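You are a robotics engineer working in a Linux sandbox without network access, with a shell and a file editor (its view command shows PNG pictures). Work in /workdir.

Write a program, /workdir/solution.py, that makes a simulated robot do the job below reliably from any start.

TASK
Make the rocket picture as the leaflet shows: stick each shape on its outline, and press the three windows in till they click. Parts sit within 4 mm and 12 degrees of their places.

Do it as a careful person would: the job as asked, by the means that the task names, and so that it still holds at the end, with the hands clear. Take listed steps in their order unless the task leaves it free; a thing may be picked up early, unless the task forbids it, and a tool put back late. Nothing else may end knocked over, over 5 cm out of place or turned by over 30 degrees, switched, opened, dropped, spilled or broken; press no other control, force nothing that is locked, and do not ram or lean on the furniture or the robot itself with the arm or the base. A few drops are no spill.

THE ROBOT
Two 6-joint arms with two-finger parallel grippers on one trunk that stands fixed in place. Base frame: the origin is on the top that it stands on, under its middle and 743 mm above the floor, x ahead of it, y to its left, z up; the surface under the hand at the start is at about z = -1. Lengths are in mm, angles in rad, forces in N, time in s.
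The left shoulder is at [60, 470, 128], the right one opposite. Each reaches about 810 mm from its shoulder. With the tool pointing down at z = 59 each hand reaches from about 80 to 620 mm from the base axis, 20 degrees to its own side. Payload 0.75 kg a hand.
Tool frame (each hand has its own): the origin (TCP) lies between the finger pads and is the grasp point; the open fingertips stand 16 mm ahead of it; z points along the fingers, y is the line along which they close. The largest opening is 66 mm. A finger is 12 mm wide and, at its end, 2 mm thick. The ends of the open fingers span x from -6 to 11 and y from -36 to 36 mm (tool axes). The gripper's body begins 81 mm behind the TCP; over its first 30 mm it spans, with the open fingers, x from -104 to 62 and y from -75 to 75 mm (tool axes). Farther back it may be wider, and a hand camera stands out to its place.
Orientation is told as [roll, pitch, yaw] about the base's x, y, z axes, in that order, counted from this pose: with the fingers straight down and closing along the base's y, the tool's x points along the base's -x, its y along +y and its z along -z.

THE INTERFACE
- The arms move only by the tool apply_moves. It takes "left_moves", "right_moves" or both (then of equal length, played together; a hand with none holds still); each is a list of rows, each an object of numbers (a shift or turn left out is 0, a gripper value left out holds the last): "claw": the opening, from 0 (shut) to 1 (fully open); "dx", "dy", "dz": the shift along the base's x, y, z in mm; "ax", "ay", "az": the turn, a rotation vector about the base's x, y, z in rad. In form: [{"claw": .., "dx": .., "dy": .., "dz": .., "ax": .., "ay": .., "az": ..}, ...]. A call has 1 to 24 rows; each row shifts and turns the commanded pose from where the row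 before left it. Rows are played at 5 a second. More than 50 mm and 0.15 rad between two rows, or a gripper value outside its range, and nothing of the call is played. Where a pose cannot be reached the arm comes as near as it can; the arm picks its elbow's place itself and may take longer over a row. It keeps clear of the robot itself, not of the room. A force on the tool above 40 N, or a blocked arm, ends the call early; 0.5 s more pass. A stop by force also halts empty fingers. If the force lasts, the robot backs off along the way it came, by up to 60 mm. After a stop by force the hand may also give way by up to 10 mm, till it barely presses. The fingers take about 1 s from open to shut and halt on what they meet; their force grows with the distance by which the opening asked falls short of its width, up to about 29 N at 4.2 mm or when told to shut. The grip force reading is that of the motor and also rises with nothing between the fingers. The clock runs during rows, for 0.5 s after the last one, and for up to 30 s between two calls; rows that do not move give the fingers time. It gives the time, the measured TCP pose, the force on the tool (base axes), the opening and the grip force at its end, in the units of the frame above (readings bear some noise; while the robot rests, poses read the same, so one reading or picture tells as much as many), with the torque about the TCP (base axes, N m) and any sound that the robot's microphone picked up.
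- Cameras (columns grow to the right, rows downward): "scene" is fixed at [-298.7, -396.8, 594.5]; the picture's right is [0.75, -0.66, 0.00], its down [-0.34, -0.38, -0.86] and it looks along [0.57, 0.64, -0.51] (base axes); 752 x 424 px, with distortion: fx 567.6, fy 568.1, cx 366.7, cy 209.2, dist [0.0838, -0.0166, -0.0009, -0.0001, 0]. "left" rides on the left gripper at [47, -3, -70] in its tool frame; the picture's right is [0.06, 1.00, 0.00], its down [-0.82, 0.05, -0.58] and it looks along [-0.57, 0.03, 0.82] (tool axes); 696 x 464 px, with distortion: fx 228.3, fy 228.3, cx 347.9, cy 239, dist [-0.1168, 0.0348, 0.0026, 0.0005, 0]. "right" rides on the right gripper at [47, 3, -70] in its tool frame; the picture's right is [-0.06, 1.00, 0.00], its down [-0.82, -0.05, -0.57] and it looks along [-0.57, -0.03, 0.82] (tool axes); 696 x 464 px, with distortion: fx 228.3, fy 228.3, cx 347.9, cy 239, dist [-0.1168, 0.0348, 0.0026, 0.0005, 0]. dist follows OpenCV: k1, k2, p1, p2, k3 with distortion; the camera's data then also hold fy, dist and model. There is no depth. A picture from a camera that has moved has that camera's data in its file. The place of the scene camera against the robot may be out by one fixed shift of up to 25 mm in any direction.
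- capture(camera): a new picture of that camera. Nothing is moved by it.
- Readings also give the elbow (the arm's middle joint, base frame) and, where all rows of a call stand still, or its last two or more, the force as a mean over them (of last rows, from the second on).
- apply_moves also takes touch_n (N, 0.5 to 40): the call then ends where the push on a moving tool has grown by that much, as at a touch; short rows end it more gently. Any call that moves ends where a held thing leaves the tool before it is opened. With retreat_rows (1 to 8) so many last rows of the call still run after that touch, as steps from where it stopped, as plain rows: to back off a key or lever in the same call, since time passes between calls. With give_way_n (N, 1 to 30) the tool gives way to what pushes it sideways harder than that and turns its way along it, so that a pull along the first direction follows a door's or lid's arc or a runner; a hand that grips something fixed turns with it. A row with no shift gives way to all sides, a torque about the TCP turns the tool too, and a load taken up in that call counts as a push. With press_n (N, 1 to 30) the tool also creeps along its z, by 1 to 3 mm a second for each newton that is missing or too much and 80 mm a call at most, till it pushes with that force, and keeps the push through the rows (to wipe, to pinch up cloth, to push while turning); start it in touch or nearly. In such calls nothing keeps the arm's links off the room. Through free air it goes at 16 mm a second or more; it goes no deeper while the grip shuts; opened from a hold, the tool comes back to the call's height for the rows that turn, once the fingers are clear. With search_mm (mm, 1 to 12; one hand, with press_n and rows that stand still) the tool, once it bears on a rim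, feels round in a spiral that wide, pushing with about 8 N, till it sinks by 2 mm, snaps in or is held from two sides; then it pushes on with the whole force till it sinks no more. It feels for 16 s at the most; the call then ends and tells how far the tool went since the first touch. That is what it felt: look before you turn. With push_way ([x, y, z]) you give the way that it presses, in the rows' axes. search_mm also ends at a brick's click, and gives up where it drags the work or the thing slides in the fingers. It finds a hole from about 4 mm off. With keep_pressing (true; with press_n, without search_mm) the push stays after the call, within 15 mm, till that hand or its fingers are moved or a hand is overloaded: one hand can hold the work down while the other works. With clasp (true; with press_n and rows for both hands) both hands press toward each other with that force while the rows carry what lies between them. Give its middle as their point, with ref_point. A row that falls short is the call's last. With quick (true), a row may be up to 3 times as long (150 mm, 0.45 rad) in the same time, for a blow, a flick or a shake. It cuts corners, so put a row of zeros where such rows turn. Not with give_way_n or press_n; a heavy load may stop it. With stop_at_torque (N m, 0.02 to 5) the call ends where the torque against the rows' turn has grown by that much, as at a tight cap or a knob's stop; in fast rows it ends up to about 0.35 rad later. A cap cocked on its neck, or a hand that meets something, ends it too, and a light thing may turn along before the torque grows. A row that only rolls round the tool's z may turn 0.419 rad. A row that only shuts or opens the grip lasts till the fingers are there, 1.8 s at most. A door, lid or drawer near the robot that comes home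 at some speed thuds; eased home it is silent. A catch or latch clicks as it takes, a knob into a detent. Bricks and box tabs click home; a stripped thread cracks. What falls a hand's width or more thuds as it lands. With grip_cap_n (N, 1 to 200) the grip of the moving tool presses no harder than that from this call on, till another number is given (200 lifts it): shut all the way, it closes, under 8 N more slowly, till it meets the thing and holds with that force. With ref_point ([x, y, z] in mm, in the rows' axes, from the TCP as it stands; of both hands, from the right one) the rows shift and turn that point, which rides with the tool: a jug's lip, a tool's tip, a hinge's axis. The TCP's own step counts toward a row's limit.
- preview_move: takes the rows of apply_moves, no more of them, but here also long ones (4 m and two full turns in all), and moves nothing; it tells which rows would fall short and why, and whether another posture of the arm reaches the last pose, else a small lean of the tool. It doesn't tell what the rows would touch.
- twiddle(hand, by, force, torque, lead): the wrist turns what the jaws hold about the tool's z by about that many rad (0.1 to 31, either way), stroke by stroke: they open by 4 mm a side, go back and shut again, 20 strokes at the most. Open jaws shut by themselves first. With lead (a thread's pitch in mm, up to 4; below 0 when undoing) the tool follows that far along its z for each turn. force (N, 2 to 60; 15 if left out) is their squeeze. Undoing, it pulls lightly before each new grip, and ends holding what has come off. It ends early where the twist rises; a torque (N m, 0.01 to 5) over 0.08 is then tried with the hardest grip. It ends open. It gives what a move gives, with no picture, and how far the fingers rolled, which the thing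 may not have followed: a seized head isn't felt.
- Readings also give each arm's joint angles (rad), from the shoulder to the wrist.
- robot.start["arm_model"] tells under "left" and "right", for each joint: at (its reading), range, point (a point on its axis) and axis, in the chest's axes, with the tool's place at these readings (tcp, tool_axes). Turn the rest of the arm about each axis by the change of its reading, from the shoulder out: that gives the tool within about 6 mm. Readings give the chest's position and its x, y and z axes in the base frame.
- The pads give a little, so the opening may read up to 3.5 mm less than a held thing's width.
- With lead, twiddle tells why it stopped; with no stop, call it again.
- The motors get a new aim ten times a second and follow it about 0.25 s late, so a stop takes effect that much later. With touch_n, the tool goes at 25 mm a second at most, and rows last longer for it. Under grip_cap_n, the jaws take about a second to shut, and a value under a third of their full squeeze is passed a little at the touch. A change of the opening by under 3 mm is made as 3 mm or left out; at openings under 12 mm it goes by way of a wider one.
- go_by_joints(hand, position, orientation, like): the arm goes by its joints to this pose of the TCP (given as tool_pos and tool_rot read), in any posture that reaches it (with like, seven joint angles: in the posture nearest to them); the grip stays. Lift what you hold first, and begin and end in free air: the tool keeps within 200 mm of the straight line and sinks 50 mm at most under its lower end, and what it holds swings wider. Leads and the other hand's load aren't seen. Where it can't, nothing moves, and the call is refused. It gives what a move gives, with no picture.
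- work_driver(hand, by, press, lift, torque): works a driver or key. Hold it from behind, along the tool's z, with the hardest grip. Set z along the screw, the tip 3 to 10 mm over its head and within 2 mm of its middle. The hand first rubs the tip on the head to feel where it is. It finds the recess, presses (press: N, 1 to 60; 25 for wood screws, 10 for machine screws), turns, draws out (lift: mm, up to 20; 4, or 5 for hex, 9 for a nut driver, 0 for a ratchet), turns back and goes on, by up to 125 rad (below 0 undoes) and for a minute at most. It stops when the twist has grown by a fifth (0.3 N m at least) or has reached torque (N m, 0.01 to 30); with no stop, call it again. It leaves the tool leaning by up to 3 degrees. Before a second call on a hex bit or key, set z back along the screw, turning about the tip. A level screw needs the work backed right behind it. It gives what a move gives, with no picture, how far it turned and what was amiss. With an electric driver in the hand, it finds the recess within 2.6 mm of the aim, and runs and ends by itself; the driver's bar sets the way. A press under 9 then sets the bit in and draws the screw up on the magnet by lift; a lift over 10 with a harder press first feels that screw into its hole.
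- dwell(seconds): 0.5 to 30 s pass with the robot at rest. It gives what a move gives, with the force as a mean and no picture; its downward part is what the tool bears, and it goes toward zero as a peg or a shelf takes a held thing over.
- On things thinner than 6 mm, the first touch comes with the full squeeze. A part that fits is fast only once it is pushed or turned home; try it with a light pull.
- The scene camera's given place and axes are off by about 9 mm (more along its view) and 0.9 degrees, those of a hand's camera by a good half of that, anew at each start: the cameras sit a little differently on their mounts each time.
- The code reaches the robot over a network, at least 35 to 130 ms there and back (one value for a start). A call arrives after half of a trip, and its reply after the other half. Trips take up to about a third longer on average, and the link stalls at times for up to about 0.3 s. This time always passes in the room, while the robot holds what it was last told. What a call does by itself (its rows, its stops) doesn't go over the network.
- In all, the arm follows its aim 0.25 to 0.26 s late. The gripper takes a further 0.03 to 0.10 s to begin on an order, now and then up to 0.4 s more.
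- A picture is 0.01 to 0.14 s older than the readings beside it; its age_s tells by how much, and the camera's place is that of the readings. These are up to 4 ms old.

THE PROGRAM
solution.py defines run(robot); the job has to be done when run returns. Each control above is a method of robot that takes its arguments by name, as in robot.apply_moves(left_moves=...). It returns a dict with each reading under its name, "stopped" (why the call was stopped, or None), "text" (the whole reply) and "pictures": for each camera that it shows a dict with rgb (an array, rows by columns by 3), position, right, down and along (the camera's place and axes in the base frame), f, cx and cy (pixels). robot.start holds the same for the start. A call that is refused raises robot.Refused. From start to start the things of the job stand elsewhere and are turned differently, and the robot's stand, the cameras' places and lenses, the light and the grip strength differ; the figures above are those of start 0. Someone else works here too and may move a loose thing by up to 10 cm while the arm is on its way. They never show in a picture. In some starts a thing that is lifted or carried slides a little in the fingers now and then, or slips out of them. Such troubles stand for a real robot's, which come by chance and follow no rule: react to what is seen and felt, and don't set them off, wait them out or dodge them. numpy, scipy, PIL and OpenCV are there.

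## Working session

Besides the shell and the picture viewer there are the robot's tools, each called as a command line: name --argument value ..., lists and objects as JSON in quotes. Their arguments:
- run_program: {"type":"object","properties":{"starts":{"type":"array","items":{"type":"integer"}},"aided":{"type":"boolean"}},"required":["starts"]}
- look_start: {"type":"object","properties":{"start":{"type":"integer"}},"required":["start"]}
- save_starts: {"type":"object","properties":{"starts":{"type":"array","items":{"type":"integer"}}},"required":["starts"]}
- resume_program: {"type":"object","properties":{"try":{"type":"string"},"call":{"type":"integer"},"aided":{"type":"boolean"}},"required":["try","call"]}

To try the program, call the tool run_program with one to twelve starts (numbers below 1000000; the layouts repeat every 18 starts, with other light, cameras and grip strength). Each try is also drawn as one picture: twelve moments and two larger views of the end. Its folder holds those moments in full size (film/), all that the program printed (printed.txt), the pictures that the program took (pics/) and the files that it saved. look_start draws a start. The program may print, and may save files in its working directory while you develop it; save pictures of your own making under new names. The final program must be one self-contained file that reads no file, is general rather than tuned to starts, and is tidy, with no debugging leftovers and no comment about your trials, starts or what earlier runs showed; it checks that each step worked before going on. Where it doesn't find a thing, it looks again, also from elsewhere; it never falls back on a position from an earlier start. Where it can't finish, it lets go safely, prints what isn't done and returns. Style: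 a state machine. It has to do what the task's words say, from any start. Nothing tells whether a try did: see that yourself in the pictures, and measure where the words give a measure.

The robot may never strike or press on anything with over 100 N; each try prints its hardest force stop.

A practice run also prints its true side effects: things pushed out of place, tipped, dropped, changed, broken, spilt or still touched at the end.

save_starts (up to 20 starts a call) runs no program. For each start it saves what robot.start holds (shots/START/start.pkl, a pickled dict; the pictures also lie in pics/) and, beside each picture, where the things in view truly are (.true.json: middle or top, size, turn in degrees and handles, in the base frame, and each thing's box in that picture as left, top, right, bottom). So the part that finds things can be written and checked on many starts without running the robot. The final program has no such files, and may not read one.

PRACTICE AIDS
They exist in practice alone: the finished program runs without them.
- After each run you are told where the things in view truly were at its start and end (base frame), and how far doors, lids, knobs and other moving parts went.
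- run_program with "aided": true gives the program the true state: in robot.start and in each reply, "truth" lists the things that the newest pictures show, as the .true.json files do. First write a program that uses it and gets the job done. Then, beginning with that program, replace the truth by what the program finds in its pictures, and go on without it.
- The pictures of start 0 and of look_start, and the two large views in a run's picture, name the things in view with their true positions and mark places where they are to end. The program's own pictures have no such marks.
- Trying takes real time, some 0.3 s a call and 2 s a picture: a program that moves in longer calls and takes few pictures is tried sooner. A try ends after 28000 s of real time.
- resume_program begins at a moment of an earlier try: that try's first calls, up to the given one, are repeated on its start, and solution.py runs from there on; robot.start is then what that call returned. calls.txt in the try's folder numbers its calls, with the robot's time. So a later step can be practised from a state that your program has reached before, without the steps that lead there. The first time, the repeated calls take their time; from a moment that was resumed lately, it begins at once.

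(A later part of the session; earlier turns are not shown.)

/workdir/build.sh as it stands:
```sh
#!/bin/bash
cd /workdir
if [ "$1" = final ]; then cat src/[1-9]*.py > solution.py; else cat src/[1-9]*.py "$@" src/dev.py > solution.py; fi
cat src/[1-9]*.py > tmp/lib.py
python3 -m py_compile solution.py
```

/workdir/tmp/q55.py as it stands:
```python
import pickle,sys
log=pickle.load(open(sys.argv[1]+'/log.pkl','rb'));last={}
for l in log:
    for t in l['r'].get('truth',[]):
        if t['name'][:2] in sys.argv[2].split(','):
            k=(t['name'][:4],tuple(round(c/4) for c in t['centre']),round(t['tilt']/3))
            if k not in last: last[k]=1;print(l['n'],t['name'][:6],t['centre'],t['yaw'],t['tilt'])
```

```bash
cd /workdir && ./build.sh && ls runs | tail -20 && wc -l src/*.py && timeout 100 python tmp/q55.py runs/037_start1012 wi | tail -40
```

```text
032_start1007
032_start1008
032_start46
033_start0
033_start1
033_start2
033_start3
034_start1001
034_start1003
034_start1012
034_start1014
034_start1016
034_start46
035_start1014
036_start1014
037_start1003
037_start1012
037_start1014
037_start1016
037_start46
  123 src/1_geometry.py
   91 src/2_kit.py
  466 src/3_vision.py
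  205 src/4_arm.py
  149 src/5_scene.py
  241 src/6_plan.py
  505 src/7_job.py
   53 src/dev.py
   69 src/kin0.py
 1902 total
0 window [186.0, -99.0, 2.0] 39.0 0
0 window [295.0, -85.0, 2.0] -100.0 0
297 window [186.0, -98.0, 2.0] 38.0 0
298 window [186.0, -97.0, 42.0] 38.0 0
299 window [269.0, -14.0, 68.0] -26.0 6
300 window [274.0, -15.0, 6.0] -28.0 0
318 window [274.0, -14.0, 46.0] -28.0 0
319 window [321.0, 58.0, 44.0] -22.0 0
321 window [324.0, 60.0, 20.0] -22.0 0
323 window [323.0, 60.0, 13.0] -22.0 1
347 window [296.0, -85.0, 40.0] -100.0 0
348 window [294.0, 18.0, 66.0] -177.0 0
349 window [301.0, -19.0, 6.0] -155.0 180
366 window [299.0, -18.0, 7.0] -156.0 180
367 window [299.0, -17.0, 47.0] -156.0 180
368 window [286.0, 52.0, 44.0] -149.0 180
370 window [286.0, 55.0, 20.0] -149.0 180
373 window [286.0, 55.0, 13.0] -148.0 179
384 window [323.0, 62.0, 12.0] -23.0 0
404 window [287.0, 55.0, 50.0] -149.0 180
405 window [286.0, 56.0, 42.0] -141.0 180
410 window [286.0, 57.0, 14.0] -142.0 179
442 window [285.0, 57.0, 52.0] -142.0 180
445 window [286.0, 56.0, 22.0] -135.0 180
448 window [285.0, 58.0, 12.0] -135.0 179
450 window [285.0, 59.0, 13.0] -135.0 179
475 window [286.0, 59.0, 50.0] -135.0 180
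476 window [285.0, 59.0, 43.0] -128.0 180
478 window [285.0, 60.0, 19.0] -128.0 180
479 window [285.0, 57.0, 19.0] -128.0 179
486 window [322.0, 63.0, 12.0] -23.0 0
486 window [283.0, 58.0, 16.0] -128.0 179
487 window [283.0, 59.0, 15.0] -128.0 179
518 window [285.0, 59.0, 50.0] -130.0 180
519 window [283.0, 57.0, 46.0] -4.0 180
520 window [282.0, 57.0, 44.0] -4.0 180
522 window [283.0, 58.0, 22.0] -3.0 180
525 window [284.0, 59.0, 22.0] -3.0 180
596 window [284.0, 59.0, 51.0] 4.0 180
597 window [283.0, 59.0, 42.0] 11.0 180
```

```bash
cd /workdir && timeout 100 python tmp/q55.py runs/037_start1016 wi | tail -30; timeout 100 python tmp/q55.py runs/037_start1014 st | tail -30
```

```text
0 window [123.0, 273.0, 0.0] -109.0 0
253 window [123.0, 274.0, 38.0] -109.0 0
254 window [247.0, 143.0, 55.0] -105.0 0
255 window [296.0, 171.0, 5.0] -32.0 180
270 window [295.0, 172.0, 44.0] -32.0 180
271 window [269.0, 129.0, 39.0] -28.0 180
273 window [271.0, 126.0, 20.0] -27.0 180
279 window [270.0, 127.0, 12.0] -27.0 180
303 window [269.0, 127.0, 49.0] -27.0 180
304 window [269.0, 125.0, 42.0] -23.0 180
306 window [269.0, 127.0, 20.0] -23.0 180
307 window [271.0, 125.0, 20.0] -23.0 179
313 window [269.0, 127.0, 11.0] -22.0 179
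343 window [269.0, 125.0, 11.0] -22.0 180
344 window [270.0, 124.0, 48.0] -22.0 180
345 window [270.0, 127.0, 41.0] -18.0 180
355 window [269.0, 126.0, 12.0] -18.0 176
394 window [269.0, 125.0, 20.0] -12.0 179
425 window [266.0, 125.0, 49.0] -12.0 180
431 window [266.0, 126.0, 14.0] -7.0 180
434 window [266.0, 126.0, 11.0] -8.0 180
465 window [266.0, 126.0, 50.0] -8.0 180
466 window [267.0, 134.0, 66.0] -145.0 180
467 window [271.0, 128.0, 44.0] 118.0 179
470 window [268.0, 125.0, 22.0] 117.0 179
471 window [267.0, 126.0, 22.0] 117.0 180
472 window [266.0, 126.0, 22.0] 117.0 180
507 window [265.0, 127.0, 19.0] 121.0 180
541 window [265.0, 128.0, 42.0] 126.0 180
545 window [266.0, 124.0, 20.0] 126.0 180
467 star s [398.0, 27.0, 37.0] 12.0 180
469 star s [398.0, 26.0, 15.0] 11.0 180
471 star s [400.0, 26.0, 8.0] 11.0 180
472 star s [399.0, 27.0, 8.0] 11.0 180
495 star s [398.0, 26.0, 13.0] 9.0 164
496 star s [397.0, 28.0, 50.0] 9.0 164
499 star s [399.0, 27.0, 15.0] 11.0 180
524 star s [398.0, 28.0, 13.0] 9.0 164
525 star s [398.0, 28.0, 50.0] 9.0 164
526 star s [397.0, 28.0, 36.0] 9.0 179
529 star s [399.0, 26.0, 12.0] 11.0 179
554 star s [395.0, 29.0, 13.0] 12.0 165
558 star s [399.0, 27.0, 13.0] 10.0 179
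582 star s [309.0, 37.0, 8.0] -98.0 0
584 star s [399.0, 30.0, 52.0] 6.0 164
585 star s [398.0, 26.0, 38.0] 8.0 180
612 star s [399.0, 27.0, 15.0] 13.0 164
613 star s [397.0, 29.0, 51.0] 12.0 164
614 star s [398.0, 26.0, 35.0] 8.0 180
621 star s [365.0, 170.0, 8.0] -98.0 0
643 star s [396.0, 26.0, 13.0] 6.0 164
645 star s [396.0, 26.0, 37.0] 9.0 180
647 star s [397.0, 25.0, 14.0] 11.0 180
649 star s [397.0, 24.0, 8.0] 11.0 180
671 star s [394.0, 22.0, 12.0] 9.0 164
672 star s [393.0, 23.0, 52.0] 9.0 164
673 star s [398.0, 21.0, 35.0] 7.0 178
675 star s [400.0, 25.0, 15.0] 11.0 178
732 star s [395.0, 21.0, 13.0] 12.0 164
736 star s [397.0, 24.0, 12.0] 11.0 180
```

```bash
cd /workdir && cat src/1_geometry.py src/2_kit.py src/6_plan.py
```

```text
"""Builds the rocket picture: flames, body, windows, nose and stars, in the leaflet's order.

Lengths are in mm, angles in rad and forces in N. Poses are 4 x 4 matrices. The frame of a part has its
origin on the part's underside; the board's frame has its origin in the middle of the printed face.
"""
from contextlib import suppress
from copy import copy
from dataclasses import dataclass, replace
from enum import Enum, auto
from itertools import product

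import cv2
import numpy as np
from scipy.optimize import least_squares
from scipy.spatial.transform import Rotation

inv = np.linalg.inv
norm = np.linalg.norm


# ---------------------------------------------------------------------------------------------- geometry

def shift(x=0.0, y=0.0, z=0.0):
    pose = np.eye(4)
    pose[:3, 3] = x, y, z
    return pose


def turn(x=0.0, y=0.0, z=0.0):
    """The pose that turns by this rotation vector."""
    pose = np.eye(4)
    pose[:3, :3] = cv2.Rodrigues(np.array([x, y, z], float))[0]
    return pose


def pose_of(vector):
    return shift(*vector[:3]) @ turn(*vector[3:])


def vector_of(pose):
    return np.r_[pose[:3, 3], Rotation.from_matrix(pose[:3, :3]).as_rotvec()]


def step_between(start, end):
    """Shift and rotation vector, in base axes, that lead from one pose to another."""
    return np.r_[end[:3, 3] - start[:3, 3], Rotation.from_matrix(end[:3, :3] @ start[:3, :3].T).as_rotvec()]


def stepped(pose, step):
    moved = turn(*step[3:]) @ pose
    moved[:3, 3] = pose[:3, 3] + step[:3]
    return moved


def carry(pose, points):
    return points @ pose[:3, :3].T + pose[:3, 3]


def heading(pose):
    return np.arctan2(pose[1, 0] - pose[0, 1], pose[0, 0] + pose[1, 1])


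def levelled(pose):
    return shift(*pose[:3, 3]) @ turn(z=heading(pose))


def slant(pose):
    return np.arccos(np.clip(pose[2, 2], -1, 1))


def wrapped(angle, period=2 * np.pi):
    return (angle + period / 2) % period - period / 2


def lifted(points, z=0.0):
    return np.column_stack([points, np.full(len(points), float(z))])


def apart(first, second):
    """Level distance between two poses."""
    return norm(first[:2, 3] - second[:2, 3])


def crossing(rays):
    """The point nearest to the rays, each given by two points, and by how much it misses them."""
    across = [np.eye(3) - np.outer(end - start, end - start) / norm(end - start) ** 2 for start, end in rays]
    point = np.linalg.solve(sum(across), sum(matrix @ start for matrix, (start, _) in zip(across, rays)))
    return point, norm(across[0] @ (point - rays[0][0]))


def polygon_distance(polygon, points):
    """Distance of each point from the polygon, below zero inside it."""
    edge = np.roll(polygon, -1, 0) - polygon
    rel = points[:, None, :2] - polygon
    along = np.clip((rel * edge).sum(2) / (edge * edge).sum(1), 0, 1)
    distance = norm(rel - along[..., None] * edge, axis=2).min(1)
    spans = (rel[..., 1] < 0) != (rel[..., 1] < edge[:, 1])
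    beside = (edge[:, 0] * rel[..., 1] - edge[:, 1] * rel[..., 0]) * edge[:, 1] > 0
    return np.where((spans & beside).sum(1) % 2, -distance, distance)


def along_polygon(polygon, spacing, margin=0.0):
    """Points along the polygon's sides, that far from its corners, and the sides' directions there."""
    points, directions = [], []
    for start, end in zip(polygon, np.roll(polygon, -1, 0)):
        length = norm(end - start)
        used = max(length - 2 * margin, 0)
        count = max(1, round(used / spacing))
        for k in range(count):
            points.append((start + end) / 2 + (end - start) / length * used * ((k + 0.5) / count - 0.5))
            directions.append((end - start) / length)
    return np.array(points), np.array(directions)


def ring(radii, count, skew=0.0):
    angles = np.pi / 2 + skew + 2 * np.pi * np.arange(count) / count
    return np.resize(radii, count)[:, None] * np.column_stack([np.cos(angles), np.sin(angles)])


def rectangle(width, length):
    return np.array([[-1, -1], [1, -1], [1, 1], [-1, 1]]) * [width / 2, length / 2]


# ----------------------------------------------------------------------------------------------- the kit

@dataclass
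class Hold:
    """Where the fingertips meet a part, its width there, and the angle from its x axis to the line of the grip."""
    point: tuple
    width: float
    angle: float = 0.0


@dataclass(eq=False)
class Kind:
    """A sort of part: a prism, with its holds in order of preference."""
    name: str
    outline: np.ndarray
    symmetry: int
    hues: tuple = None
    holds: tuple = ()
    height: float = 10.0
    bevel: float = -0.08

    @property
    def upright(self):
        """The same part, lying the right way up."""
        return next(kind for kind in KINDS if kind.name == self.name)

    @property
    def radius(self):
        return norm(self.outline, axis=1).max()

    @property
    def inner_radius(self):
        return -polygon_distance(self.outline, np.zeros((1, 2)))[0]

    @property
    def area(self):
        return cv2.contourArea(self.outline.astype(np.float32))

    @property
    def twins(self):
        """The turns that leave the part as it is."""
        return [turn(z=2 * np.pi * k / self.symmetry) for k in range(self.symmetry)]

    @property
    def tint(self):
        """Weights of red, green and blue that tell the part from what it lies on."""
        if self.hues is None:
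            return np.array([1.3, -1.6, 1.3])
        return 0.8 * np.cos(np.radians(np.mean(self.hues) - np.array([0, 120, 240])))

    def looks_like(self, other):
        return bool(self.hues and other.hues) and self.hues[0] < other.hues[1] and other.hues[0] < self.hues[1]


RED_HUES = (-5, 28)
STAR_SKEW = 0.163


def star_kind(colour, hues):
    """A star is held across two points, with one finger flat on a side. Its frame is turned to that side."""
    return Kind(f"{colour} star", ring([19, 9.6], 10, STAR_SKEW), 5, hues, (Hold((2.5, -12.8, 3), 22),))


FLAME = Kind("flame", np.array([[-6.5, 26], [-6.5, -4.8], [0, -27.3], [6.5, -4.8], [6.5, 26]]), 1, RED_HUES,
             (Hold((0, 2, 3), 13), Hold((0, 10, 4), 13)))
BODY = Kind("body", rectangle(54, 120), 2, (47, 75), tuple(Hold((0, y, 3), 54) for y in (0, 20, -20)))
WINDOW = Kind("window", ring([12], 24), 12, holds=(Hold((0, 0, 6), 24),), height=13, bevel=0.12)
NOSE = Kind("nose", ring([31], 3), 3, RED_HUES, (Hold((0, -13.5, 4), 53.7),))
STARS = {star_kind("pink", (310, 357)): (70, -24), star_kind("green", (95, 170)): (-70, 12),
         star_kind("blue", (190, 221)): (68, 66), star_kind("gold", (33, 56)): (-68, 98)}
SHAPES = [FLAME, BODY, NOSE, *STARS]
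KINDS = [*SHAPES, WINDOW]

# A flame that has fallen may lie on its back or its side. To be rolled over, it is held by its ends.
BY_THE_ENDS = Hold((0, 0, 3), 52, np.pi / 2)
FLAME_ON_BACK = replace(FLAME, holds=(BY_THE_ENDS, FLAME.holds[0]))
FLAME_ON_SIDE = replace(FLAME, outline=rectangle(10, 52), height=13, holds=(BY_THE_ENDS, Hold((0, 4, 3), 10)))

BOARD = rectangle(200, 270)
BOARD_THICKNESS = 4.0
MAT_THICKNESS = 1.6
SLAB = Kind("board", BOARD, 2, height=BOARD_THICKNESS)
BODY_PLACE = shift(y=8)
OUTLINES = ([(FLAME, shift(x, -59) @ turn(z=np.radians(angle)) @ shift(y=-26))
             for x, angle in ((-9.5, -9), (9.5, 9), (-28.5, -27), (28.5, 27))]
            + [(BODY, BODY_PLACE), (NOSE, shift(y=85.5))]
            + [(kind, shift(*place) @ turn(z=-STAR_SKEW)) for kind, place in STARS.items()])
SOCKETS = (-38.0, 0.0, 38.0)
SOCKET_DEPTH = 3.0


# ---------------------------------------------------------------------------------------------- planning

HOVER = shift(z=38)
CRUISE_HEIGHT = 60.0
ROLL_ANGLE, PEEL_ANGLE = 1.2, 0.28
PICK_MARGIN, RELEASE_MARGIN = 4.5, 2.0
HAND_OUTLINE = np.array([[-110, -30], [-35, -77], [35, -77], [68, -28], [68, 28], [35, 77], [-35, 77], [-110, 30]])
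HAND_POINTS = np.vstack([lifted(np.vstack([HAND_OUTLINE, along_polygon(HAND_OUTLINE, 30)[0]]), z) for z in (-78, -135)]
                        + [lifted(ring([50], 10), -200), [[62, -20, -58], [62, 20, -58]]])


def finger_points(opening):
    """Points on the outside of both fingers, in the tool's frame."""
    return np.array([[x, side * (opening / 2 + y), 16 - back]
                     for back in (0, 3, 7, 12, 25, 45, 70) for side in (1, -1)
                     for x in (-1.5 - 0.36 * back, 3.3, 8.1 + 0.21 * back) for y in (0.1 * back, 2.3 + 0.42 * back)])


def grips(kind, lift):
    """The poses of the tool in a part's frame, that much above its holds, each with the width held and a cost."""
    for rank, hold in enumerate(kind.holds):
        for yaw in (np.pi / 2, -np.pi / 2)[:1 + kind.symmetry % 2]:
            for pitch in (0, 0.2, -0.2, 0.4, -0.4, 0.6, -0.6):
                tips = shift(*hold.point) @ shift(z=lift + 3 * abs(pitch))
                grip = tips @ turn(z=hold.angle + yaw) @ turn(y=pitch) @ DOWN @ inv(FINGERTIPS)
                slanting_view = 3 * max(-pitch, 0) + 0.3 * max(-inv(grip)[0, 3], 0)
                slanting_hand = (60 if kind is WINDOW else 25) * pitch ** 2
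                yield grip, hold.width, 3 * (rank > 0) + 3 * lift + slanting_hand + slanting_view


def leans(kind):
    """The ways in which a part may tip as the fingers close. A narrow one lets the hand lean."""
    angles = (0, 0.2, -0.2) if kind is FLAME else (0,)
    return [shift(z=abs(angle) * kind.inner_radius) @ turn(y=angle) for angle in angles]


def shortage(margin, least, ample):
    """A cost that is nil for an ample margin, rises to 10 at the least one, and is endless below that."""
    return np.inf if margin < least else 10 * (max(ample - margin, 0) / (ample - least)) ** 2


@dataclass
class Plan:
    """Which arm holds a part how, and where it puts it down."""
    cost: float
    arm: Arm = None
    grip: np.ndarray = None
    width: float = 0.0
    source: np.ndarray = None
    lean: np.ndarray = None
    goal: np.ndarray = None
    final: bool = True

    def tool_at_source(self):
        return self.source @ self.lean @ self.grip

    def tool_at_goal(self):
        return self.goal @ self.grip


def cheapest(plans):
    return min(plans, key=lambda plan: plan.cost, default=Plan(np.inf))


class Planner:
    """Chooses arms, grips, views and ways that are in easy reach and clear of the scene."""

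    def __init__(self, scene, arms):
        self.scene, self.arms = scene, arms
        self.tried = []

    def note(self, plan):
        """Makes the poses of a plan dearer, so that another is chosen should it fail."""
        self.tried += [(plan.arm, plan.tool_at_source()), (plan.arm, plan.tool_at_goal())]

    def shun(self, arm, tool):
        """Makes a pose much dearer that the hand did not get to."""
        self.tried += [(arm, tool)] * 3

    def arm_clearance(self, arm, joints):
        tool, points, _ = arm.chain(joints)
        hand = carry(tool, HAND_POINTS)
        gaps = self.scene.clearance(np.vstack([np.linspace(points[2], points[3], 6), hand]))
        return min(gaps[:6].min() - 40, gaps[6:].min(), hand[:, 2].min() - self.scene.floor - 8)

    def posture_cost(self, arm, tool):
        joints = arm.inverse(tool)
        cost = (shortage(joints[2], 0.2, 0.7) + shortage(min(*(joints - JOINT_RANGES[0]), *(JOINT_RANGES[1] - joints)), 0.08, 0.3)
                + shortage(arm.upper * np.cos(joints[1]), -140, -40) + 0.1 * joints[5] ** 2)
        if cost == np.inf:
            return cost
        repeats = sum(other is arm and norm(step_between(pose, tool) / np.repeat([25, 0.15], 3)) < 1
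                      for other, pose in self.tried)
        return cost + 0.6 * repeats ** 4 + shortage(self.arm_clearance(arm, joints), 5, 35)

    def cost(self, arm, tool, part, width, margin):
        """How awkward it is to have the hand at a part, with the fingers that far off it, and above it."""
        cost = (self.posture_cost(arm, tool) + self.posture_cost(arm, HOVER @ tool)) / 2
        if cost == np.inf:
            return cost
        fingers = carry(tool, np.vstack([finger_points(width + gap) for gap in (0, 2 * margin)]))
        return (cost + shortage(self.scene.clearance(fingers).min(), -2, 12)
                + shortage(self.scene.room(fingers, part), -2, 4) + shortage(-abs(tool[2, 1]), -0.31, 0))

    def best_twin(self, arm, part, pose, grip, width, margin):
        """The cost and the pose of the best of the like poses of a part."""
        options = [(self.cost(arm, pose @ twin @ grip, part, width, margin), pose @ twin) for twin in part.kind.twins]
        return min(options, key=lambda option: option[0])

    def picks(self, part, pose):
        """The ways to take a part, best first. Where there is no easy one, the fingers may also stay higher."""
        plans = []
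        for lift in (0, 2.5):
            ways = product(self.arms, grips(part.kind, lift), leans(part.kind))
            for arm, (grip, width, grip_cost), lean in ways:
                cost, source = self.best_twin(arm, part, pose, lean @ grip, width, PICK_MARGIN)
                plans.append(Plan(cost + grip_cost, arm, grip, width, source, lean))
            if cheapest(plans).cost < 9:
                break
        return sorted(plans, key=lambda plan: plan.cost)

    def transfer(self, part, picks, goal):
        """The best of the picks for bringing the part to the goal."""
        best = Plan(np.inf)
        for pick in picks:
            if pick.cost >= best.cost:
                break
            cost, twin = self.best_twin(pick.arm, part, goal, pick.grip, pick.width, RELEASE_MARGIN)
            best = cheapest([best, replace(pick, cost=pick.cost + cost, goal=twin)])
        return best

    def spots(self, part, side):
        """Some free poses for a part, toward one side of the table (-1 to 1)."""
        middle = shift(230, 60 * side)
        return [spot @ turn(z=quarter * np.pi / 2)
                for spot in sorted(self.scene.free_spots(part), key=lambda each: apart(each, middle))[:9:3]
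                for quarter in range(4 if part.kind.symmetry < 5 else 1)]

    def stops(self, part, picks):
        """Plans that lay the part on a free spot."""
        return [replace(self.transfer(part, picks, spot), final=False) for spot in self.spots(part, picks[0].arm.sign)]

    def put_aside(self, part):
        return cheapest(self.stops(part, self.picks(part, part.pose)))

    def put_back(self, part, plan):
        """For a part that is held: back to where it lay or, if it is no longer bound for the board, to a free spot."""
        back = replace(plan, cost=1000, goal=plan.source @ plan.lean, final=False)
        return back if plan.final else cheapest([back] + self.stops(part, [replace(plan, cost=0)]))

    def plan(self, part, goal):
        """Straight to the goal if that goes well, else to a free spot from which the part can be taken on."""
        picks = self.picks(part, part.pose)
        plans = [self.transfer(part, picks, goal)]
        if plans[0].cost > picks[0].cost + 14:
            for first in self.stops(part, picks):
                if first.cost + 8 < cheapest(plans).cost:
                    first.cost += 8 + self.transfer(part, self.picks(part, first.goal), goal).cost
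                    plans.append(first)
        return cheapest(plans)

    def roll(self, part):
        """Sets a flame that lies wrong down on one long edge, tipped so far that it falls on its next face."""
        tipped = shift(z=np.hypot(FLAME.height, FLAME_ON_SIDE.height) / 2) @ turn(y=ROLL_ANGLE) @ shift(z=-part.kind.height / 2)
        return replace(cheapest(self.plan(part, spot @ tipped) for spot in self.spots(part, 0)[:4]), final=False)

    def peeling(self, arm, kind, held):
        """The pose of the tool that tips a held part over its edge at one finger, so that its glue lets go."""
        foot = carry(held, lifted(kind.outline))
        options = []
        for _, y, z in foot[[foot[:, 1].argmin(), foot[:, 1].argmax()]]:
            options.append(arm.pose() @ shift(0, y, z) @ turn(x=PEEL_ANGLE * np.sign(y)) @ shift(0, -y, -z))
        return min(options, key=lambda tool: self.posture_cost(arm, tool) + self.posture_cost(arm, HOVER @ tool))

    def beside(self, arm, tool, part):
        """A pose shifted level from this one that gives a second line of sight to the part, as steep as may be."""
        def cost(pose):
            corners = carry(inv(pose) @ part.pose, lifted(part.kind.outline * (1 + 8 / part.kind.radius), 10))
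            return (self.posture_cost(arm, pose) + apart(pose @ arm.mount, part.pose) / 10
                    + 60 * np.mean(~arm.picture.shows(carry(arm.picture.tool, corners))))

        return min((shift(*way, 8) @ tool for way in ring([58], 16)), key=cost)

    def best_pose(self, options):
        """The arm and the pose of the tool that go best together, of poses that each come with a cost."""
        return min(((self.posture_cost(arm, tool) + extra + (apart(arm.pose(), arm.home) < 20), arm, tool)
                    for tool, extra in options for arm in self.arms), key=lambda option: option[0])

    def overhead(self, place, height):
        """An arm and a pose with the camera as straight above the place as it gets."""
        mount = shift(*-self.arms[0].drawn_mount[:3, 3] * [1, 0, 1])
        return self.best_pose([(shift(*place[:3, 3]) @ turn(z=yaw) @ turn(x=roll, y=lean) @ shift(z=height)
                                @ turn(y=0.2) @ DOWN @ mount, 40 * np.hypot(roll, lean))
                               for yaw in np.arange(-3, 3.1, 0.5)
                               for roll, lean in ((0, 0), (0.25, 0), (-0.25, 0), (0, -0.25), (0, -0.5))])[1:]

    def pressing(self, place):
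        """An arm and a pose with the fingertips on the place, as upright as they get."""
        return self.best_pose([(shift(*place[:3, 3]) @ turn(z=yaw) @ turn(x=roll) @ DOWN @ inv(FINGERTIPS), 30 * abs(roll))
                               for yaw in np.arange(-3, 3.1, 0.5) for roll in (0, 0.2, -0.2, 0.4, -0.4)])[1:]

    @staticmethod
    def leg(arm, start, end, load):
        """Joint angles on the way between two poses, on which the lowest point of the load arcs upward."""
        def bottom(tool):
            return carry(tool, load)[:, 2].min()

        first, last = arm.inverse(start), arm.inverse(end)
        count = int(max(norm(end[:3, 3] - start[:3, 3]) / 28, abs(last - first).max() / 0.1)) + 1
        sweep = norm((carry(end, load) - carry(start, load))[:, :2], axis=1).max()
        way = []
        for share in np.arange(1, count + 1) / count:
            pose = arm.forward(first + (last - first) * share)
            straight = bottom(start) + (bottom(end) - bottom(start)) * share
            least = max(straight, min(straight + 0.5 * sweep * min(share, 1 - share), CRUISE_HEIGHT))
            way.append(arm.inverse(shift(z=max(least - bottom(pose), 0)) @ pose))
        return way

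    def route(self, arm, goal, cargo=np.empty((0, 3))):
        """Joint angles along a free way to the goal: the direct one, or else a higher one nearer to the arm.

        cargo holds the corners of a held part, in the tool's frame.
        """
        start, options = arm.pose(), []
        load = np.vstack([finger_points(FULL_OPENING)[::5], cargo])

        def margin(joints):
            return min(self.arm_clearance(arm, joints), self.scene.clearance(carry(arm.forward(joints), load)).min())

        needed = min(20, margin(arm.joints()) - 2, margin(arm.inverse(goal)) - 2)
        hub = arm.inverse(shift(270, 170 * arm.sign, 130) @ DOWN)
        hub[5] = (arm.joints()[5] + arm.inverse(goal)[5]) / 2
        up, over = (shift(z=max(0, 105 - pose[2, 3])) @ pose for pose in (start, goal))
        for stops in ([], [up, over], [up, arm.forward(hub), over]):
            way = [joints for a, b in zip([start] + stops, stops + [goal]) for joints in self.leg(arm, a, b, load)]
            options.append((min(map(margin, way)), way))
            if options[-1][0] >= needed:
                break
        return max(options, key=lambda option: option[0])[1]
```

```bash
cd /workdir && cat src/7_job.py
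```

```text
# ----------------------------------------------------------------------------------------------- the job

TRIES_PER_STEP, MOST_SURVEYS, MOST_MISHAPS = 12, 4, 20
GRIP_FORCE, STICK_FORCE, CLICK_FORCE = 22, 10, 31
PLACE_TOLERANCE, TURN_TOLERANCE = 4.0, np.radians(12)
NEAT, PASSABLE = 0.6, 0.82  # Errors as shares of the tolerance: what is asked at first, and what may stay in the end.
SURE, LIKELY = 0.62, 0.5  # Shares of a part's edges that a picture shows where they belong.
BLOOM = 0.8  # Bright edges spread in a picture, so that a part looks this much nearer than it is.


class State(Enum):
    SURVEY = auto()
    CHOOSE = auto()
    SEARCH = auto()
    LOOK_ROUND = auto()
    FIND_BOARD = auto()
    INSPECT = auto()
    PICK = auto()
    LIFT = auto()
    CARRY = auto()
    PUT_BACK = auto()
    LAY_DOWN = auto()
    STICK = auto()
    INSERT = auto()
    PRESS = auto()
    CHECK = auto()
    TICK_OFF = auto()
    RECOVER = auto()
    REVIEW = auto()
    WITHDRAW = auto()
    DONE = auto()


@dataclass(eq=False)
class Step:
    """One part to fit: a window's place is in the body's frame, any other in the board's."""
    kind: Kind
    place: np.ndarray
    tries: int = 0
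    misses: int = 0
    part: Part = None


class Job:
    """The state machine. Each state is the method of its name and returns the next state."""

    def __init__(self, robot):
        self.robot = robot
        self.arms = [Arm(robot, "left"), Arm(robot, "right")]
        self.steps = [Step(*outline) for outline in OUTLINES]
        self.steps[5:5] = [Step(WINDOW, shift(0, y, BODY.height - SOCKET_DEPTH)) for y in SOCKETS]
        self.scene = self.planner = self.step = self.part = self.plan = self.held = None
        self.surveys = self.mishaps = 0
        self.after_laying = State.CHOOSE

    def run(self):
        state = State.SURVEY
        while state is not State.DONE:
            dbg(state.name, self.step and self.step.kind.name)
            try:
                state = getattr(self, state.name.lower())()
            except (Blocked, self.robot.Refused) as reason:
                print(f"Stopped in {state.name}: {reason}")
                dbg("!! stopped", reason)
                self.mishaps += 1
                state = State.RECOVER if self.mishaps < MOST_MISHAPS + 6 else State.DONE
        if self.held is not None:
            with suppress(Blocked, self.robot.Refused):
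                self.arm.set_fingers(FULL_OPENING)
        if self.wanted():
            print("Not done:", ", ".join(kind.name for kind in self.wanted()))

    def look(self, arm):
        arm.picture = Picture(self.robot.capture(camera=arm.side)["pictures"][arm.side], arm)
        return arm.picture

    def travel(self, arm, goal, opening=None):
        """Brings one hand to a pose above the table, once the other is out of its way."""
        for other in self.arms:
            if other is not arm and apart(other.pose(), other.home) > 20:
                self.arm = other
                other.follow(self.planner.route(other, other.home), 45, FULL_OPENING)
        self.arm = arm
        if apart(arm.pose(), arm.home) < 20 and self.held is None:
            arm.anchor()
        cargo = [] if self.held is None else [carry(self.held, lifted(self.part.kind.outline))]
        try:
            arm.follow(self.planner.route(arm, goal, *cargo), 45, opening)
            dbg("  travel", step_between(arm.pose(), goal) * [1, 1, 1, 57, 57, 57])
            if norm(fingertips(arm.pose()) - fingertips(goal)) > 15:
                raise Blocked("the hand fell short")
        except Blocked:
            if self.held is None or arm.holds(self.plan.width):
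                self.planner.shun(arm, goal)
            raise

    @staticmethod
    def table_views(arm, swing):
        return [swing @ shift(x, y * arm.sign, z) @ turn(y=pitch) @ DOWN
                for x, y, z, pitch in ((380, 330, 240, -0.15), (270, 230, 240, 0), (150, 170, 220, 0.3))]

    @staticmethod
    def board_views(arm, board):
        way = np.r_[board[:2, 3] - arm.shoulder[:2], 0]
        distance, bearing = norm(way), np.arctan2(way[1], way[0])
        for reach, height, yaw in ((470, 400, 0), (530, 330, bearing), (390, 350, bearing + 1.3 * arm.sign)):
            reach = min(reach, distance + 60)
            lean = min(0.8 * np.arctan2(distance - reach, height), 0.5)
            yield (shift(*(arm.shoulder + way * reach / distance)[:2], height)
                   @ turn(*np.cross(way / distance, [0, 0, lean])) @ turn(z=yaw) @ shift(z=-arm.hand) @ DOWN)

    def tour(self, arm, views):
        self.arm, pictures = arm, []
        for view in views:
            arm.follow([arm.inverse(view)], opening=FULL_OPENING)
            pictures.append(self.look(arm))
        return pictures

    def wanted(self):
        return [step.kind for step in self.steps if step.part is None]

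    def body(self):
        return next(part for part in self.scene.stuck if part.kind is BODY)

    def place_of(self, step):
        return self.scene.board @ (self.body().pose @ step.place if step.kind is WINDOW else step.place)

    def goal(self):
        """Where to aim the present part. Body and nose are set a little apart, to leave room for the fingers."""
        offset = 0.0
        if self.step.kind is BODY:
            offset = -0.8
        elif self.step.kind is NOSE:
            offset = np.clip(self.body().pose[1, 3] - BODY_PLACE[1, 3] + 1, 0, 2.2)
        return self.place_of(self.step) @ shift(y=offset)

    def survey(self):
        """Looks over the table with each hand, calibrates the arms on the board, and finds the parts."""
        if self.surveys >= MOST_SURVEYS:
            return State.DONE
        swing = shift(-12 * self.surveys, 45 * np.sin(2 * self.surveys))
        self.surveys += 1
        for arm in self.arms:
            arm.anchor()
        self.arm = self.arms[1]
        self.arm.follow([self.arm.inverse(self.arm.home)])
        pictures, sightings = [], []

        def sight_board(new):
            for picture in new:
                picture.refresh()
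                pictures.append(picture)
                fit = search_board(picture, 0)
                if fit.count > 90 and fit.share > 0.6:
                    sightings.append((picture, inv(picture.camera) @ fit.pose, fit.information))

        for arm in self.arms:
            first = self.tour(arm, self.table_views(arm, swing))
            mount, share = fit_mount(first)
            dbg("mount", share)
            if share < 0.5 and self.surveys < MOST_SURVEYS:
                return State.SURVEY
            arm.mount = mount
            arm.gains = grey_gains(first)
            sight_board(first)
            board = sightings[-1][0].camera @ sightings[-1][1] if sightings else shift(330, 0)
            sight_board(self.tour(arm, [*self.board_views(arm, swing @ board), arm.home]))
        if any(sum(picture.arm is arm for picture, _, _ in sightings) < 2 for arm in self.arms):
            return State.SURVEY
        board, misfits = calibrate(self.arms, sightings)
        dbg("cal", misfits)
        if np.median(misfits) > 6:
            return State.SURVEY
        for picture in pictures:
            picture.refresh()
        self.scene = Scene(board, pictures, self.arms)
        self.planner = Planner(self.scene, self.arms)
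        self.scene.take_stock(pictures, self.wanted())
        dbg_cal(self)
        return State.CHOOSE

    def choose(self):
        self.step = next((step for step in self.steps if step.part is None), None)
        if self.mishaps >= MOST_MISHAPS or self.step is not None and self.step.tries >= TRIES_PER_STEP:
            return State.WITHDRAW
        if self.step is None:
            return State.REVIEW
        self.step.tries += 1
        self.after_laying = State.CHOOSE
        self.arm.anchor()
        in_the_way = self.scene.lying_on(self.step.kind, self.goal())
        parts = in_the_way or [part for part in self.scene.loose if part.kind.upright is self.step.kind]
        if len(in_the_way) > 1 or any(part.kind.upright is not self.step.kind for part in in_the_way):
            plans = {part: self.planner.put_aside(part) for part in parts}
        else:
            plans = ({part: self.planner.plan(part, self.goal()) for part in parts if part.kind is self.step.kind}
                     or {part: self.planner.roll(part) for part in parts})
        if cheapest(plans.values()).cost == np.inf:
            plans = {other: self.planner.put_aside(other) for part in parts for other in self.scene.neighbours(part)}
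        dbg("  plans", [(round(float(plan.cost), 1), plan.final) for plan in plans.values()])
        if cheapest(plans.values()).cost == np.inf:
            return State.SEARCH
        self.part, self.plan = min(plans.items(), key=lambda item: item[1].cost)
        self.planner.note(self.plan)
        return State.INSPECT

    def search(self):
        pictures = []
        swing = shift(30 * np.sin(2 * self.step.tries), 60 * np.cos(2 * self.step.tries))
        for arm in self.arms:
            views = self.table_views(arm, swing)
            self.travel(arm, views[0], FULL_OPENING)
            pictures += self.tour(arm, [*views, *self.board_views(arm, swing @ self.scene.board), arm.home])
        self.scene.take_stock(pictures, self.wanted())
        return State.CHOOSE

    def sight_part(self, arm, view):
        """Looks for the chosen part from a pose. Gives the picture if it shows the part."""
        self.travel(arm, view, FULL_OPENING)
        picture = self.look(arm)
        return picture if self.part in self.scene.update(picture, self.part.pose) else None

    def look_round(self):
        for height in (220, 330):
            if self.sight_part(*self.planner.overhead(self.part.pose, height)):
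                self.part.pose[2, 3] = self.scene.ground(self.part.pose, self.part)
                return State.CHOOSE
        return State.SEARCH

    def inspect(self):
        """Measures the part from two sides, where the lines of sight cross. The second view is above the grip."""
        part, kind, plan, rays = self.part, self.part.kind, self.plan, []
        hover = HOVER @ plan.tool_at_source()
        for view in (self.planner.beside(plan.arm, hover, part), hover):
            picture = self.sight_part(plan.arm, view)
            if picture is None:
                return State.FIND_BOARD
            if apart(part.pose, plan.source) > 12 or part.kind is not kind:
                return State.CHOOSE
            rays.append((picture.camera[:3, 3], carry(part.pose, np.array([0, 0, kind.height / 2]))))
        (point, miss), (eye, by_size) = crossing(rays), rays[1]
        dbg("  crossing", point - by_size, round(miss, 2), round(point[2] - kind.height / 2 - self.scene.ground(part.pose, part), 1))
        if miss > 1 or norm(point - by_size) > 10:
            return State.CHOOSE
        found = shift(*((point - by_size) / 2 + BLOOM * (by_size - eye) / (eye - by_size)[2])) @ part.pose
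        turns = [norm(step_between(plan.source, found @ twin)[3:]) for twin in kind.twins]
        part.pose = plan.source = found @ kind.twins[np.argmin(turns)]
        cost = self.planner.cost(plan.arm, plan.tool_at_source(), part, plan.width, PICK_MARGIN)
        return State.PICK if min(turns) < 0.3 and cost < np.inf else State.CHOOSE

    def pick(self):
        arm, plan = self.arm, self.plan
        opening = plan.width + 2 * PICK_MARGIN
        arm.descend(plan.tool_at_source(), 1.3 if self.part.kind is NOSE else 2, opening)
        arm.set_fingers(0, grip_cap_n=GRIP_FORCE)
        dbg("  grip", arm.read("opening"), arm.read("finger_force"), round(slant(self.plan.grip @ DOWN), 1))
        if not arm.holds(plan.width):
            arm.set_fingers(opening)
            arm.rise(HOVER[2, 3])
            return State.CHOOSE
        self.held = inv(arm.pose()) @ plan.source @ plan.lean
        self.held[1, 3] = inv(plan.grip)[1, 3]
        return State.LIFT

    def lift(self):
        """Lifts the part. A shape on the board is peeled off first, or its glue might take the board along."""
        arm, kind = self.arm, self.part.kind
        if kind in SHAPES and self.scene.on_board(self.part):
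            arm.follow([arm.inverse(self.planner.peeling(arm, kind, self.held))], 1.5)
        arm.rise(HOVER[2, 3])
        return State.CARRY

    def sight_held(self, picture):
        """Finds how the part lies between the fingers, where it may have slid."""
        def attempts(slides, spread):
            return [fit_part(picture, self.part.kind, picture.tool @ shift(x, 0, z) @ self.held, spread, (6, 4, 3, 2, 2),
                             shaded=True) for x, z in slides]

        fit = max(attempts([(0, 0), (2.5, 0), (-2.5, 0)], [2, 2, 0.2, 0.015, 0.015, 0.1]), key=Fit.merit)
        if fit.share < 0.65:
            loose = attempts([(x, z) for x in (-7, -3.5, 0, 3.5, 7) for z in (0, 3)], [3, 3, 2, 0.1, 0.1, 0.2])
            dbg("  loose fit", round(fit.share, 2), max(each.share for each in loose))
            fit = max([fit] + loose, key=lambda each: each.share + 0.12 * (each is fit))
        dbg("  held", vector_of(inv(picture.tool @ self.held) @ fit.pose) * [1, 1, 1, 57, 57, 57], fit.count, round(fit.share, 2), picture.opening)
        if fit.share > LIKELY:
            self.held = inv(picture.tool) @ fit.pose
        return fit.share > LIKELY

    def sight_board(self, picture, guess=None):
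        """Corrects the board's pose, most exactly under the hand."""
        guess = self.scene.board if guess is None else guess
        pivot = shift(*carry(inv(guess), picture.tool[:3, 3])[:2])
        others = [(kind, guess @ inv(self.scene.board) @ pose) for kind, pose in self.scene.fitted()]
        others += [(part.kind, picture.tool @ self.held if part is self.part and self.held is not None else part.pose)
                   for part in self.scene.loose]
        for reaches in ((9, 6, 4, 2, 2), (24, 16, 10, 6, 4, 2, 2)):
            fit = fit_pose(picture, lambda pose: board_marks(picture, pose), guess,
                           [reaches[0] / 2, reaches[0] / 2, 2, 0.004, 0.004, reaches[0] / 400], reaches, pivot, others)
            dbg("  board", vector_of(inv(self.scene.board @ pivot) @ fit.pose @ pivot) * [1, 1, 1, 57, 57, 57], fit.count, round(fit.share, 2))
            if fit.share > 0.7 and fit.count > 25:
                self.scene.board = levelled(fit.pose @ pivot) @ inv(pivot)
                return True
        return False

    def find_board(self):
        """Where something is not as expected, first makes sure of the board, which may have been moved."""
        for height in (300, 360):
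            picture = self.look_down_on(self.scene.board, height)
            board = self.scene.board
            guess, _ = match_shape(picture, SLAB, board[:2, 3], board[2, 3] - SLAB.height, 120)
            guess = max((guess @ twin @ shift(z=SLAB.height) for twin in SLAB.twins), key=lambda pose: pose[0, :2] @ board[0, :2])
            if self.sight_board(picture) or self.sight_board(picture, guess):
                break
        return State.LOOK_ROUND if self.part in self.scene.loose else State.CHOOSE

    def sight_body(self, picture):
        """Corrects the pose of the body, most exactly at the hole that the window has to meet."""
        body, place = self.body(), self.step.place
        others = [(kind, pose) for kind, pose in self.scene.parts(self.part) if kind is not BODY]
        for size, reaches in ((1, (4, 3, 2, 2)), (4, (12, 8, 4, 2, 2))):
            fit = fit_part(picture, BODY, self.scene.board @ body.pose, [size, size, 0.2, 0.004, 0.004, size / 100],
                           reaches, others + [(WINDOW, picture.tool @ self.held)], shaded=True)
            dbg("  body", vector_of(inv(self.scene.board @ body.pose) @ fit.pose) * [1, 1, 1, 57, 57, 57], fit.count, round(fit.share, 2))
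            if fit.share > SURE:
                body.pose = inv(self.scene.board) @ levelled(fit.pose @ place) @ inv(place)
                return

    def put_back(self):
        self.plan = self.planner.put_back(self.part, self.plan)
        self.planner.note(self.plan)
        self.travel(self.arm, HOVER @ self.plan.tool_at_goal())
        return State.LAY_DOWN

    def carry(self):
        twin = inv(self.goal()) @ self.plan.goal
        self.travel(self.arm, shift(z=28) @ self.plan.tool_at_goal())
        if not self.arm.holds(self.plan.width):
            return State.RECOVER
        picture = self.look(self.arm)
        seen = self.sight_held(picture)
        if not self.plan.final:
            return State.LAY_DOWN
        if not self.sight_board(picture):
            self.after_laying = State.FIND_BOARD
            return State.PUT_BACK
        if not seen:
            self.plan.final = False
            return State.PUT_BACK
        if self.part.kind is WINDOW:
            self.sight_body(picture)
        self.plan.goal = self.goal() @ twin
        return State.INSERT if self.part.kind is WINDOW else State.STICK

    def let_go(self):
        arm = self.arm
        arm.lower(0, 0)
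        self.part.pose = levelled(arm.pose() @ self.held)
        self.held = None
        arm.set_fingers(self.plan.width + 2 * RELEASE_MARGIN)
        arm.rise(HOVER[2, 3])

    def lay_down(self):
        tool = self.plan.goal @ inv(self.held)
        self.arm.descend(shift(z=4) @ tool, 4)
        self.arm.touch_down(tool)
        self.let_go()
        self.part.pose[2, 3] = self.scene.ground(self.part.pose, self.part)
        return self.after_laying if self.part.kind in KINDS else State.LOOK_ROUND

    def stick(self):
        arm, tool = self.arm, self.plan.goal @ inv(self.held)
        self.after_laying = State.SEARCH
        approach = self.scene.board[:3, :3] @ ((0, 3, 3) if self.part.kind is NOSE else (0, 0, 4.5))
        arm.descend(shift(*approach) @ tool, 3)
        arm.line_up(tool, 0.7)
        arm.touch_down(tool)
        if fingertips(arm.pose())[2] > fingertips(tool)[2] + 5:
            raise Blocked("something lies on the outline")
        for force in (STICK_FORCE, 1.6 * STICK_FORCE):
            arm.lower(0, force)
            if arm.bearing() > 0.8 * STICK_FORCE:
                break
        dbg("  landed", fingertips(arm.pose()) - fingertips(tool))
        self.let_go()
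        return State.CHECK

    def insert(self):
        arm, tool = self.arm, self.plan.goal @ inv(self.held)
        arm.descend(shift(z=SOCKET_DEPTH + 3) @ tool, 2.5)
        arm.line_up(shift(z=SOCKET_DEPTH) @ tool, 0.3)
        for each in self.arms:
            each.sounds.clear()
        arm.touch_down(tool)
        dbg("  landed", fingertips(arm.pose()) - fingertips(tool))
        self.let_go()
        return State.CHECK

    def sight_placed(self, picture, step, guess, least_share):
        """Finds a step's part near its place. Gives its pose, and its error as a share of the tolerance."""
        kind, place = step.kind, self.place_of(step)
        others = [each for each in self.scene.fitted() if each[0] is WINDOW]

        def best_fit(guesses):
            return max((fit_part(picture, kind, pose, [3, 3, 0.3, 0.01, 0.01, 0.1], (6, 4, 2, 2), others, shaded, 0.5)
                        for pose in guesses for shaded in (False, True)), key=lambda each: each.count)

        fit = best_fit([place, shift(z=place[2, 3] - guess[2, 3]) @ guess])
        if fit.share < SURE:
            fit = best_fit([fit.pose] + [place @ shift(*way) for way in ring([6], 6)])
        if fit.share < SURE:
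            fit = fit_tilted(picture, kind, fit, others)
        error = inv(place @ shift(z=kind.height)) @ fit.pose @ shift(z=kind.height)
        twist = abs(wrapped(heading(error), 2 * np.pi / kind.symmetry)) * (kind is not WINDOW)
        distance = norm(error[:3, 3]) + twist * max(SOCKETS) * (kind is BODY)
        dbg("  placed", error[:3, 3], round(np.degrees(twist), 1), fit.count, round(fit.share, 2), round(slant(fit.pose), 2), kind.name)
        if fit.share < least_share or shows_glue(picture, kind, fit.pose):
            return guess, np.inf
        return levelled(fit.pose), max(distance / PLACE_TOLERANCE, max(twist, slant(error)) / TURN_TOLERANCE)

    def look_down_on(self, place, height):
        self.travel(*self.planner.overhead(place, height), FULL_OPENING)
        return self.look(self.arm)

    def check(self):
        """Looks whether the part lies on its place; if not, it is taken up again."""
        self.arm.set_fingers(FULL_OPENING)
        for height, least_share in ((None, SURE), (170, LIKELY)):
            picture = self.look_down_on(self.goal(), height) if height else self.look(self.arm)
            board_seen = self.sight_board(picture)
            self.part.pose, error = self.sight_placed(picture, self.step, self.part.pose, least_share)
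            if board_seen and error < np.inf:
                break
        else:
            return State.FIND_BOARD
        if error > np.interp(self.step.misses, (0, 4), (NEAT, PASSABLE)):
            self.step.misses += 1
            return State.CHOOSE
        return State.PRESS if self.part.kind is WINDOW else State.TICK_OFF

    def clicked(self):
        return any(word in sound for arm in self.arms for sound in arm.sounds for word in ("snap", "click"))

    def press(self):
        arm, tool = self.planner.pressing(self.goal() @ shift(z=WINDOW.height))
        self.travel(arm, shift(z=30) @ tool, 0)
        arm.descend(shift(z=5) @ tool, 3)
        arm.line_up(tool, 1.5)
        arm.touch_down(tool)
        for force in range(12, 55, 6):
            if self.clicked() or arm.bearing() > CLICK_FORCE:
                break
            arm.lower(0, force)
        arm.lower(0, 0)
        arm.rise(30)
        return State.TICK_OFF if self.clicked() else State.CHOOSE

    def tick_off(self):
        self.scene.loose.remove(self.part)
        self.step.part = Part(self.part.kind, inv(self.scene.board) @ self.part.pose)
        if self.part.kind is WINDOW:
            self.scene.windows.append(self.step.place)
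        else:
            self.scene.stuck.append(self.step.part)
        self.planner.tried.clear()
        return State.CHOOSE

    def recover(self):
        arm = self.arm
        arm.rise(20)
        arm.anchor()
        if self.scene is None:
            return State.SURVEY
        if self.held is None:
            return State.CHOOSE
        if arm.read("opening") > 5:
            return State.PUT_BACK
        self.part.pose = levelled(arm.pose() @ self.held)
        self.part.pose[2, 3] = self.scene.ground(self.part.pose, self.part)
        self.held = None
        return State.FIND_BOARD

    def review(self):
        """Looks straight down on each shape of the finished picture. One that has shifted is done again."""
        for step in [step for step in self.steps if step.kind is not WINDOW]:
            picture = self.look_down_on(self.place_of(step), 180)
            if not self.sight_board(picture):
                self.mishaps += 1
                return State.FIND_BOARD
            pose, error = self.sight_placed(picture, step, self.scene.board @ step.part.pose, LIKELY)
            step.part.pose = inv(self.scene.board) @ pose
            if error > PASSABLE:
                self.scene.stuck.remove(step.part)
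                self.scene.loose.append(Part(step.kind, pose))
                step.part = None
                return State.CHOOSE
        return State.WITHDRAW

    def withdraw(self):
        self.travel(self.arm, self.arm.home, FULL_OPENING)
        return State.DONE


def run(robot):
    Job(robot).run()
```

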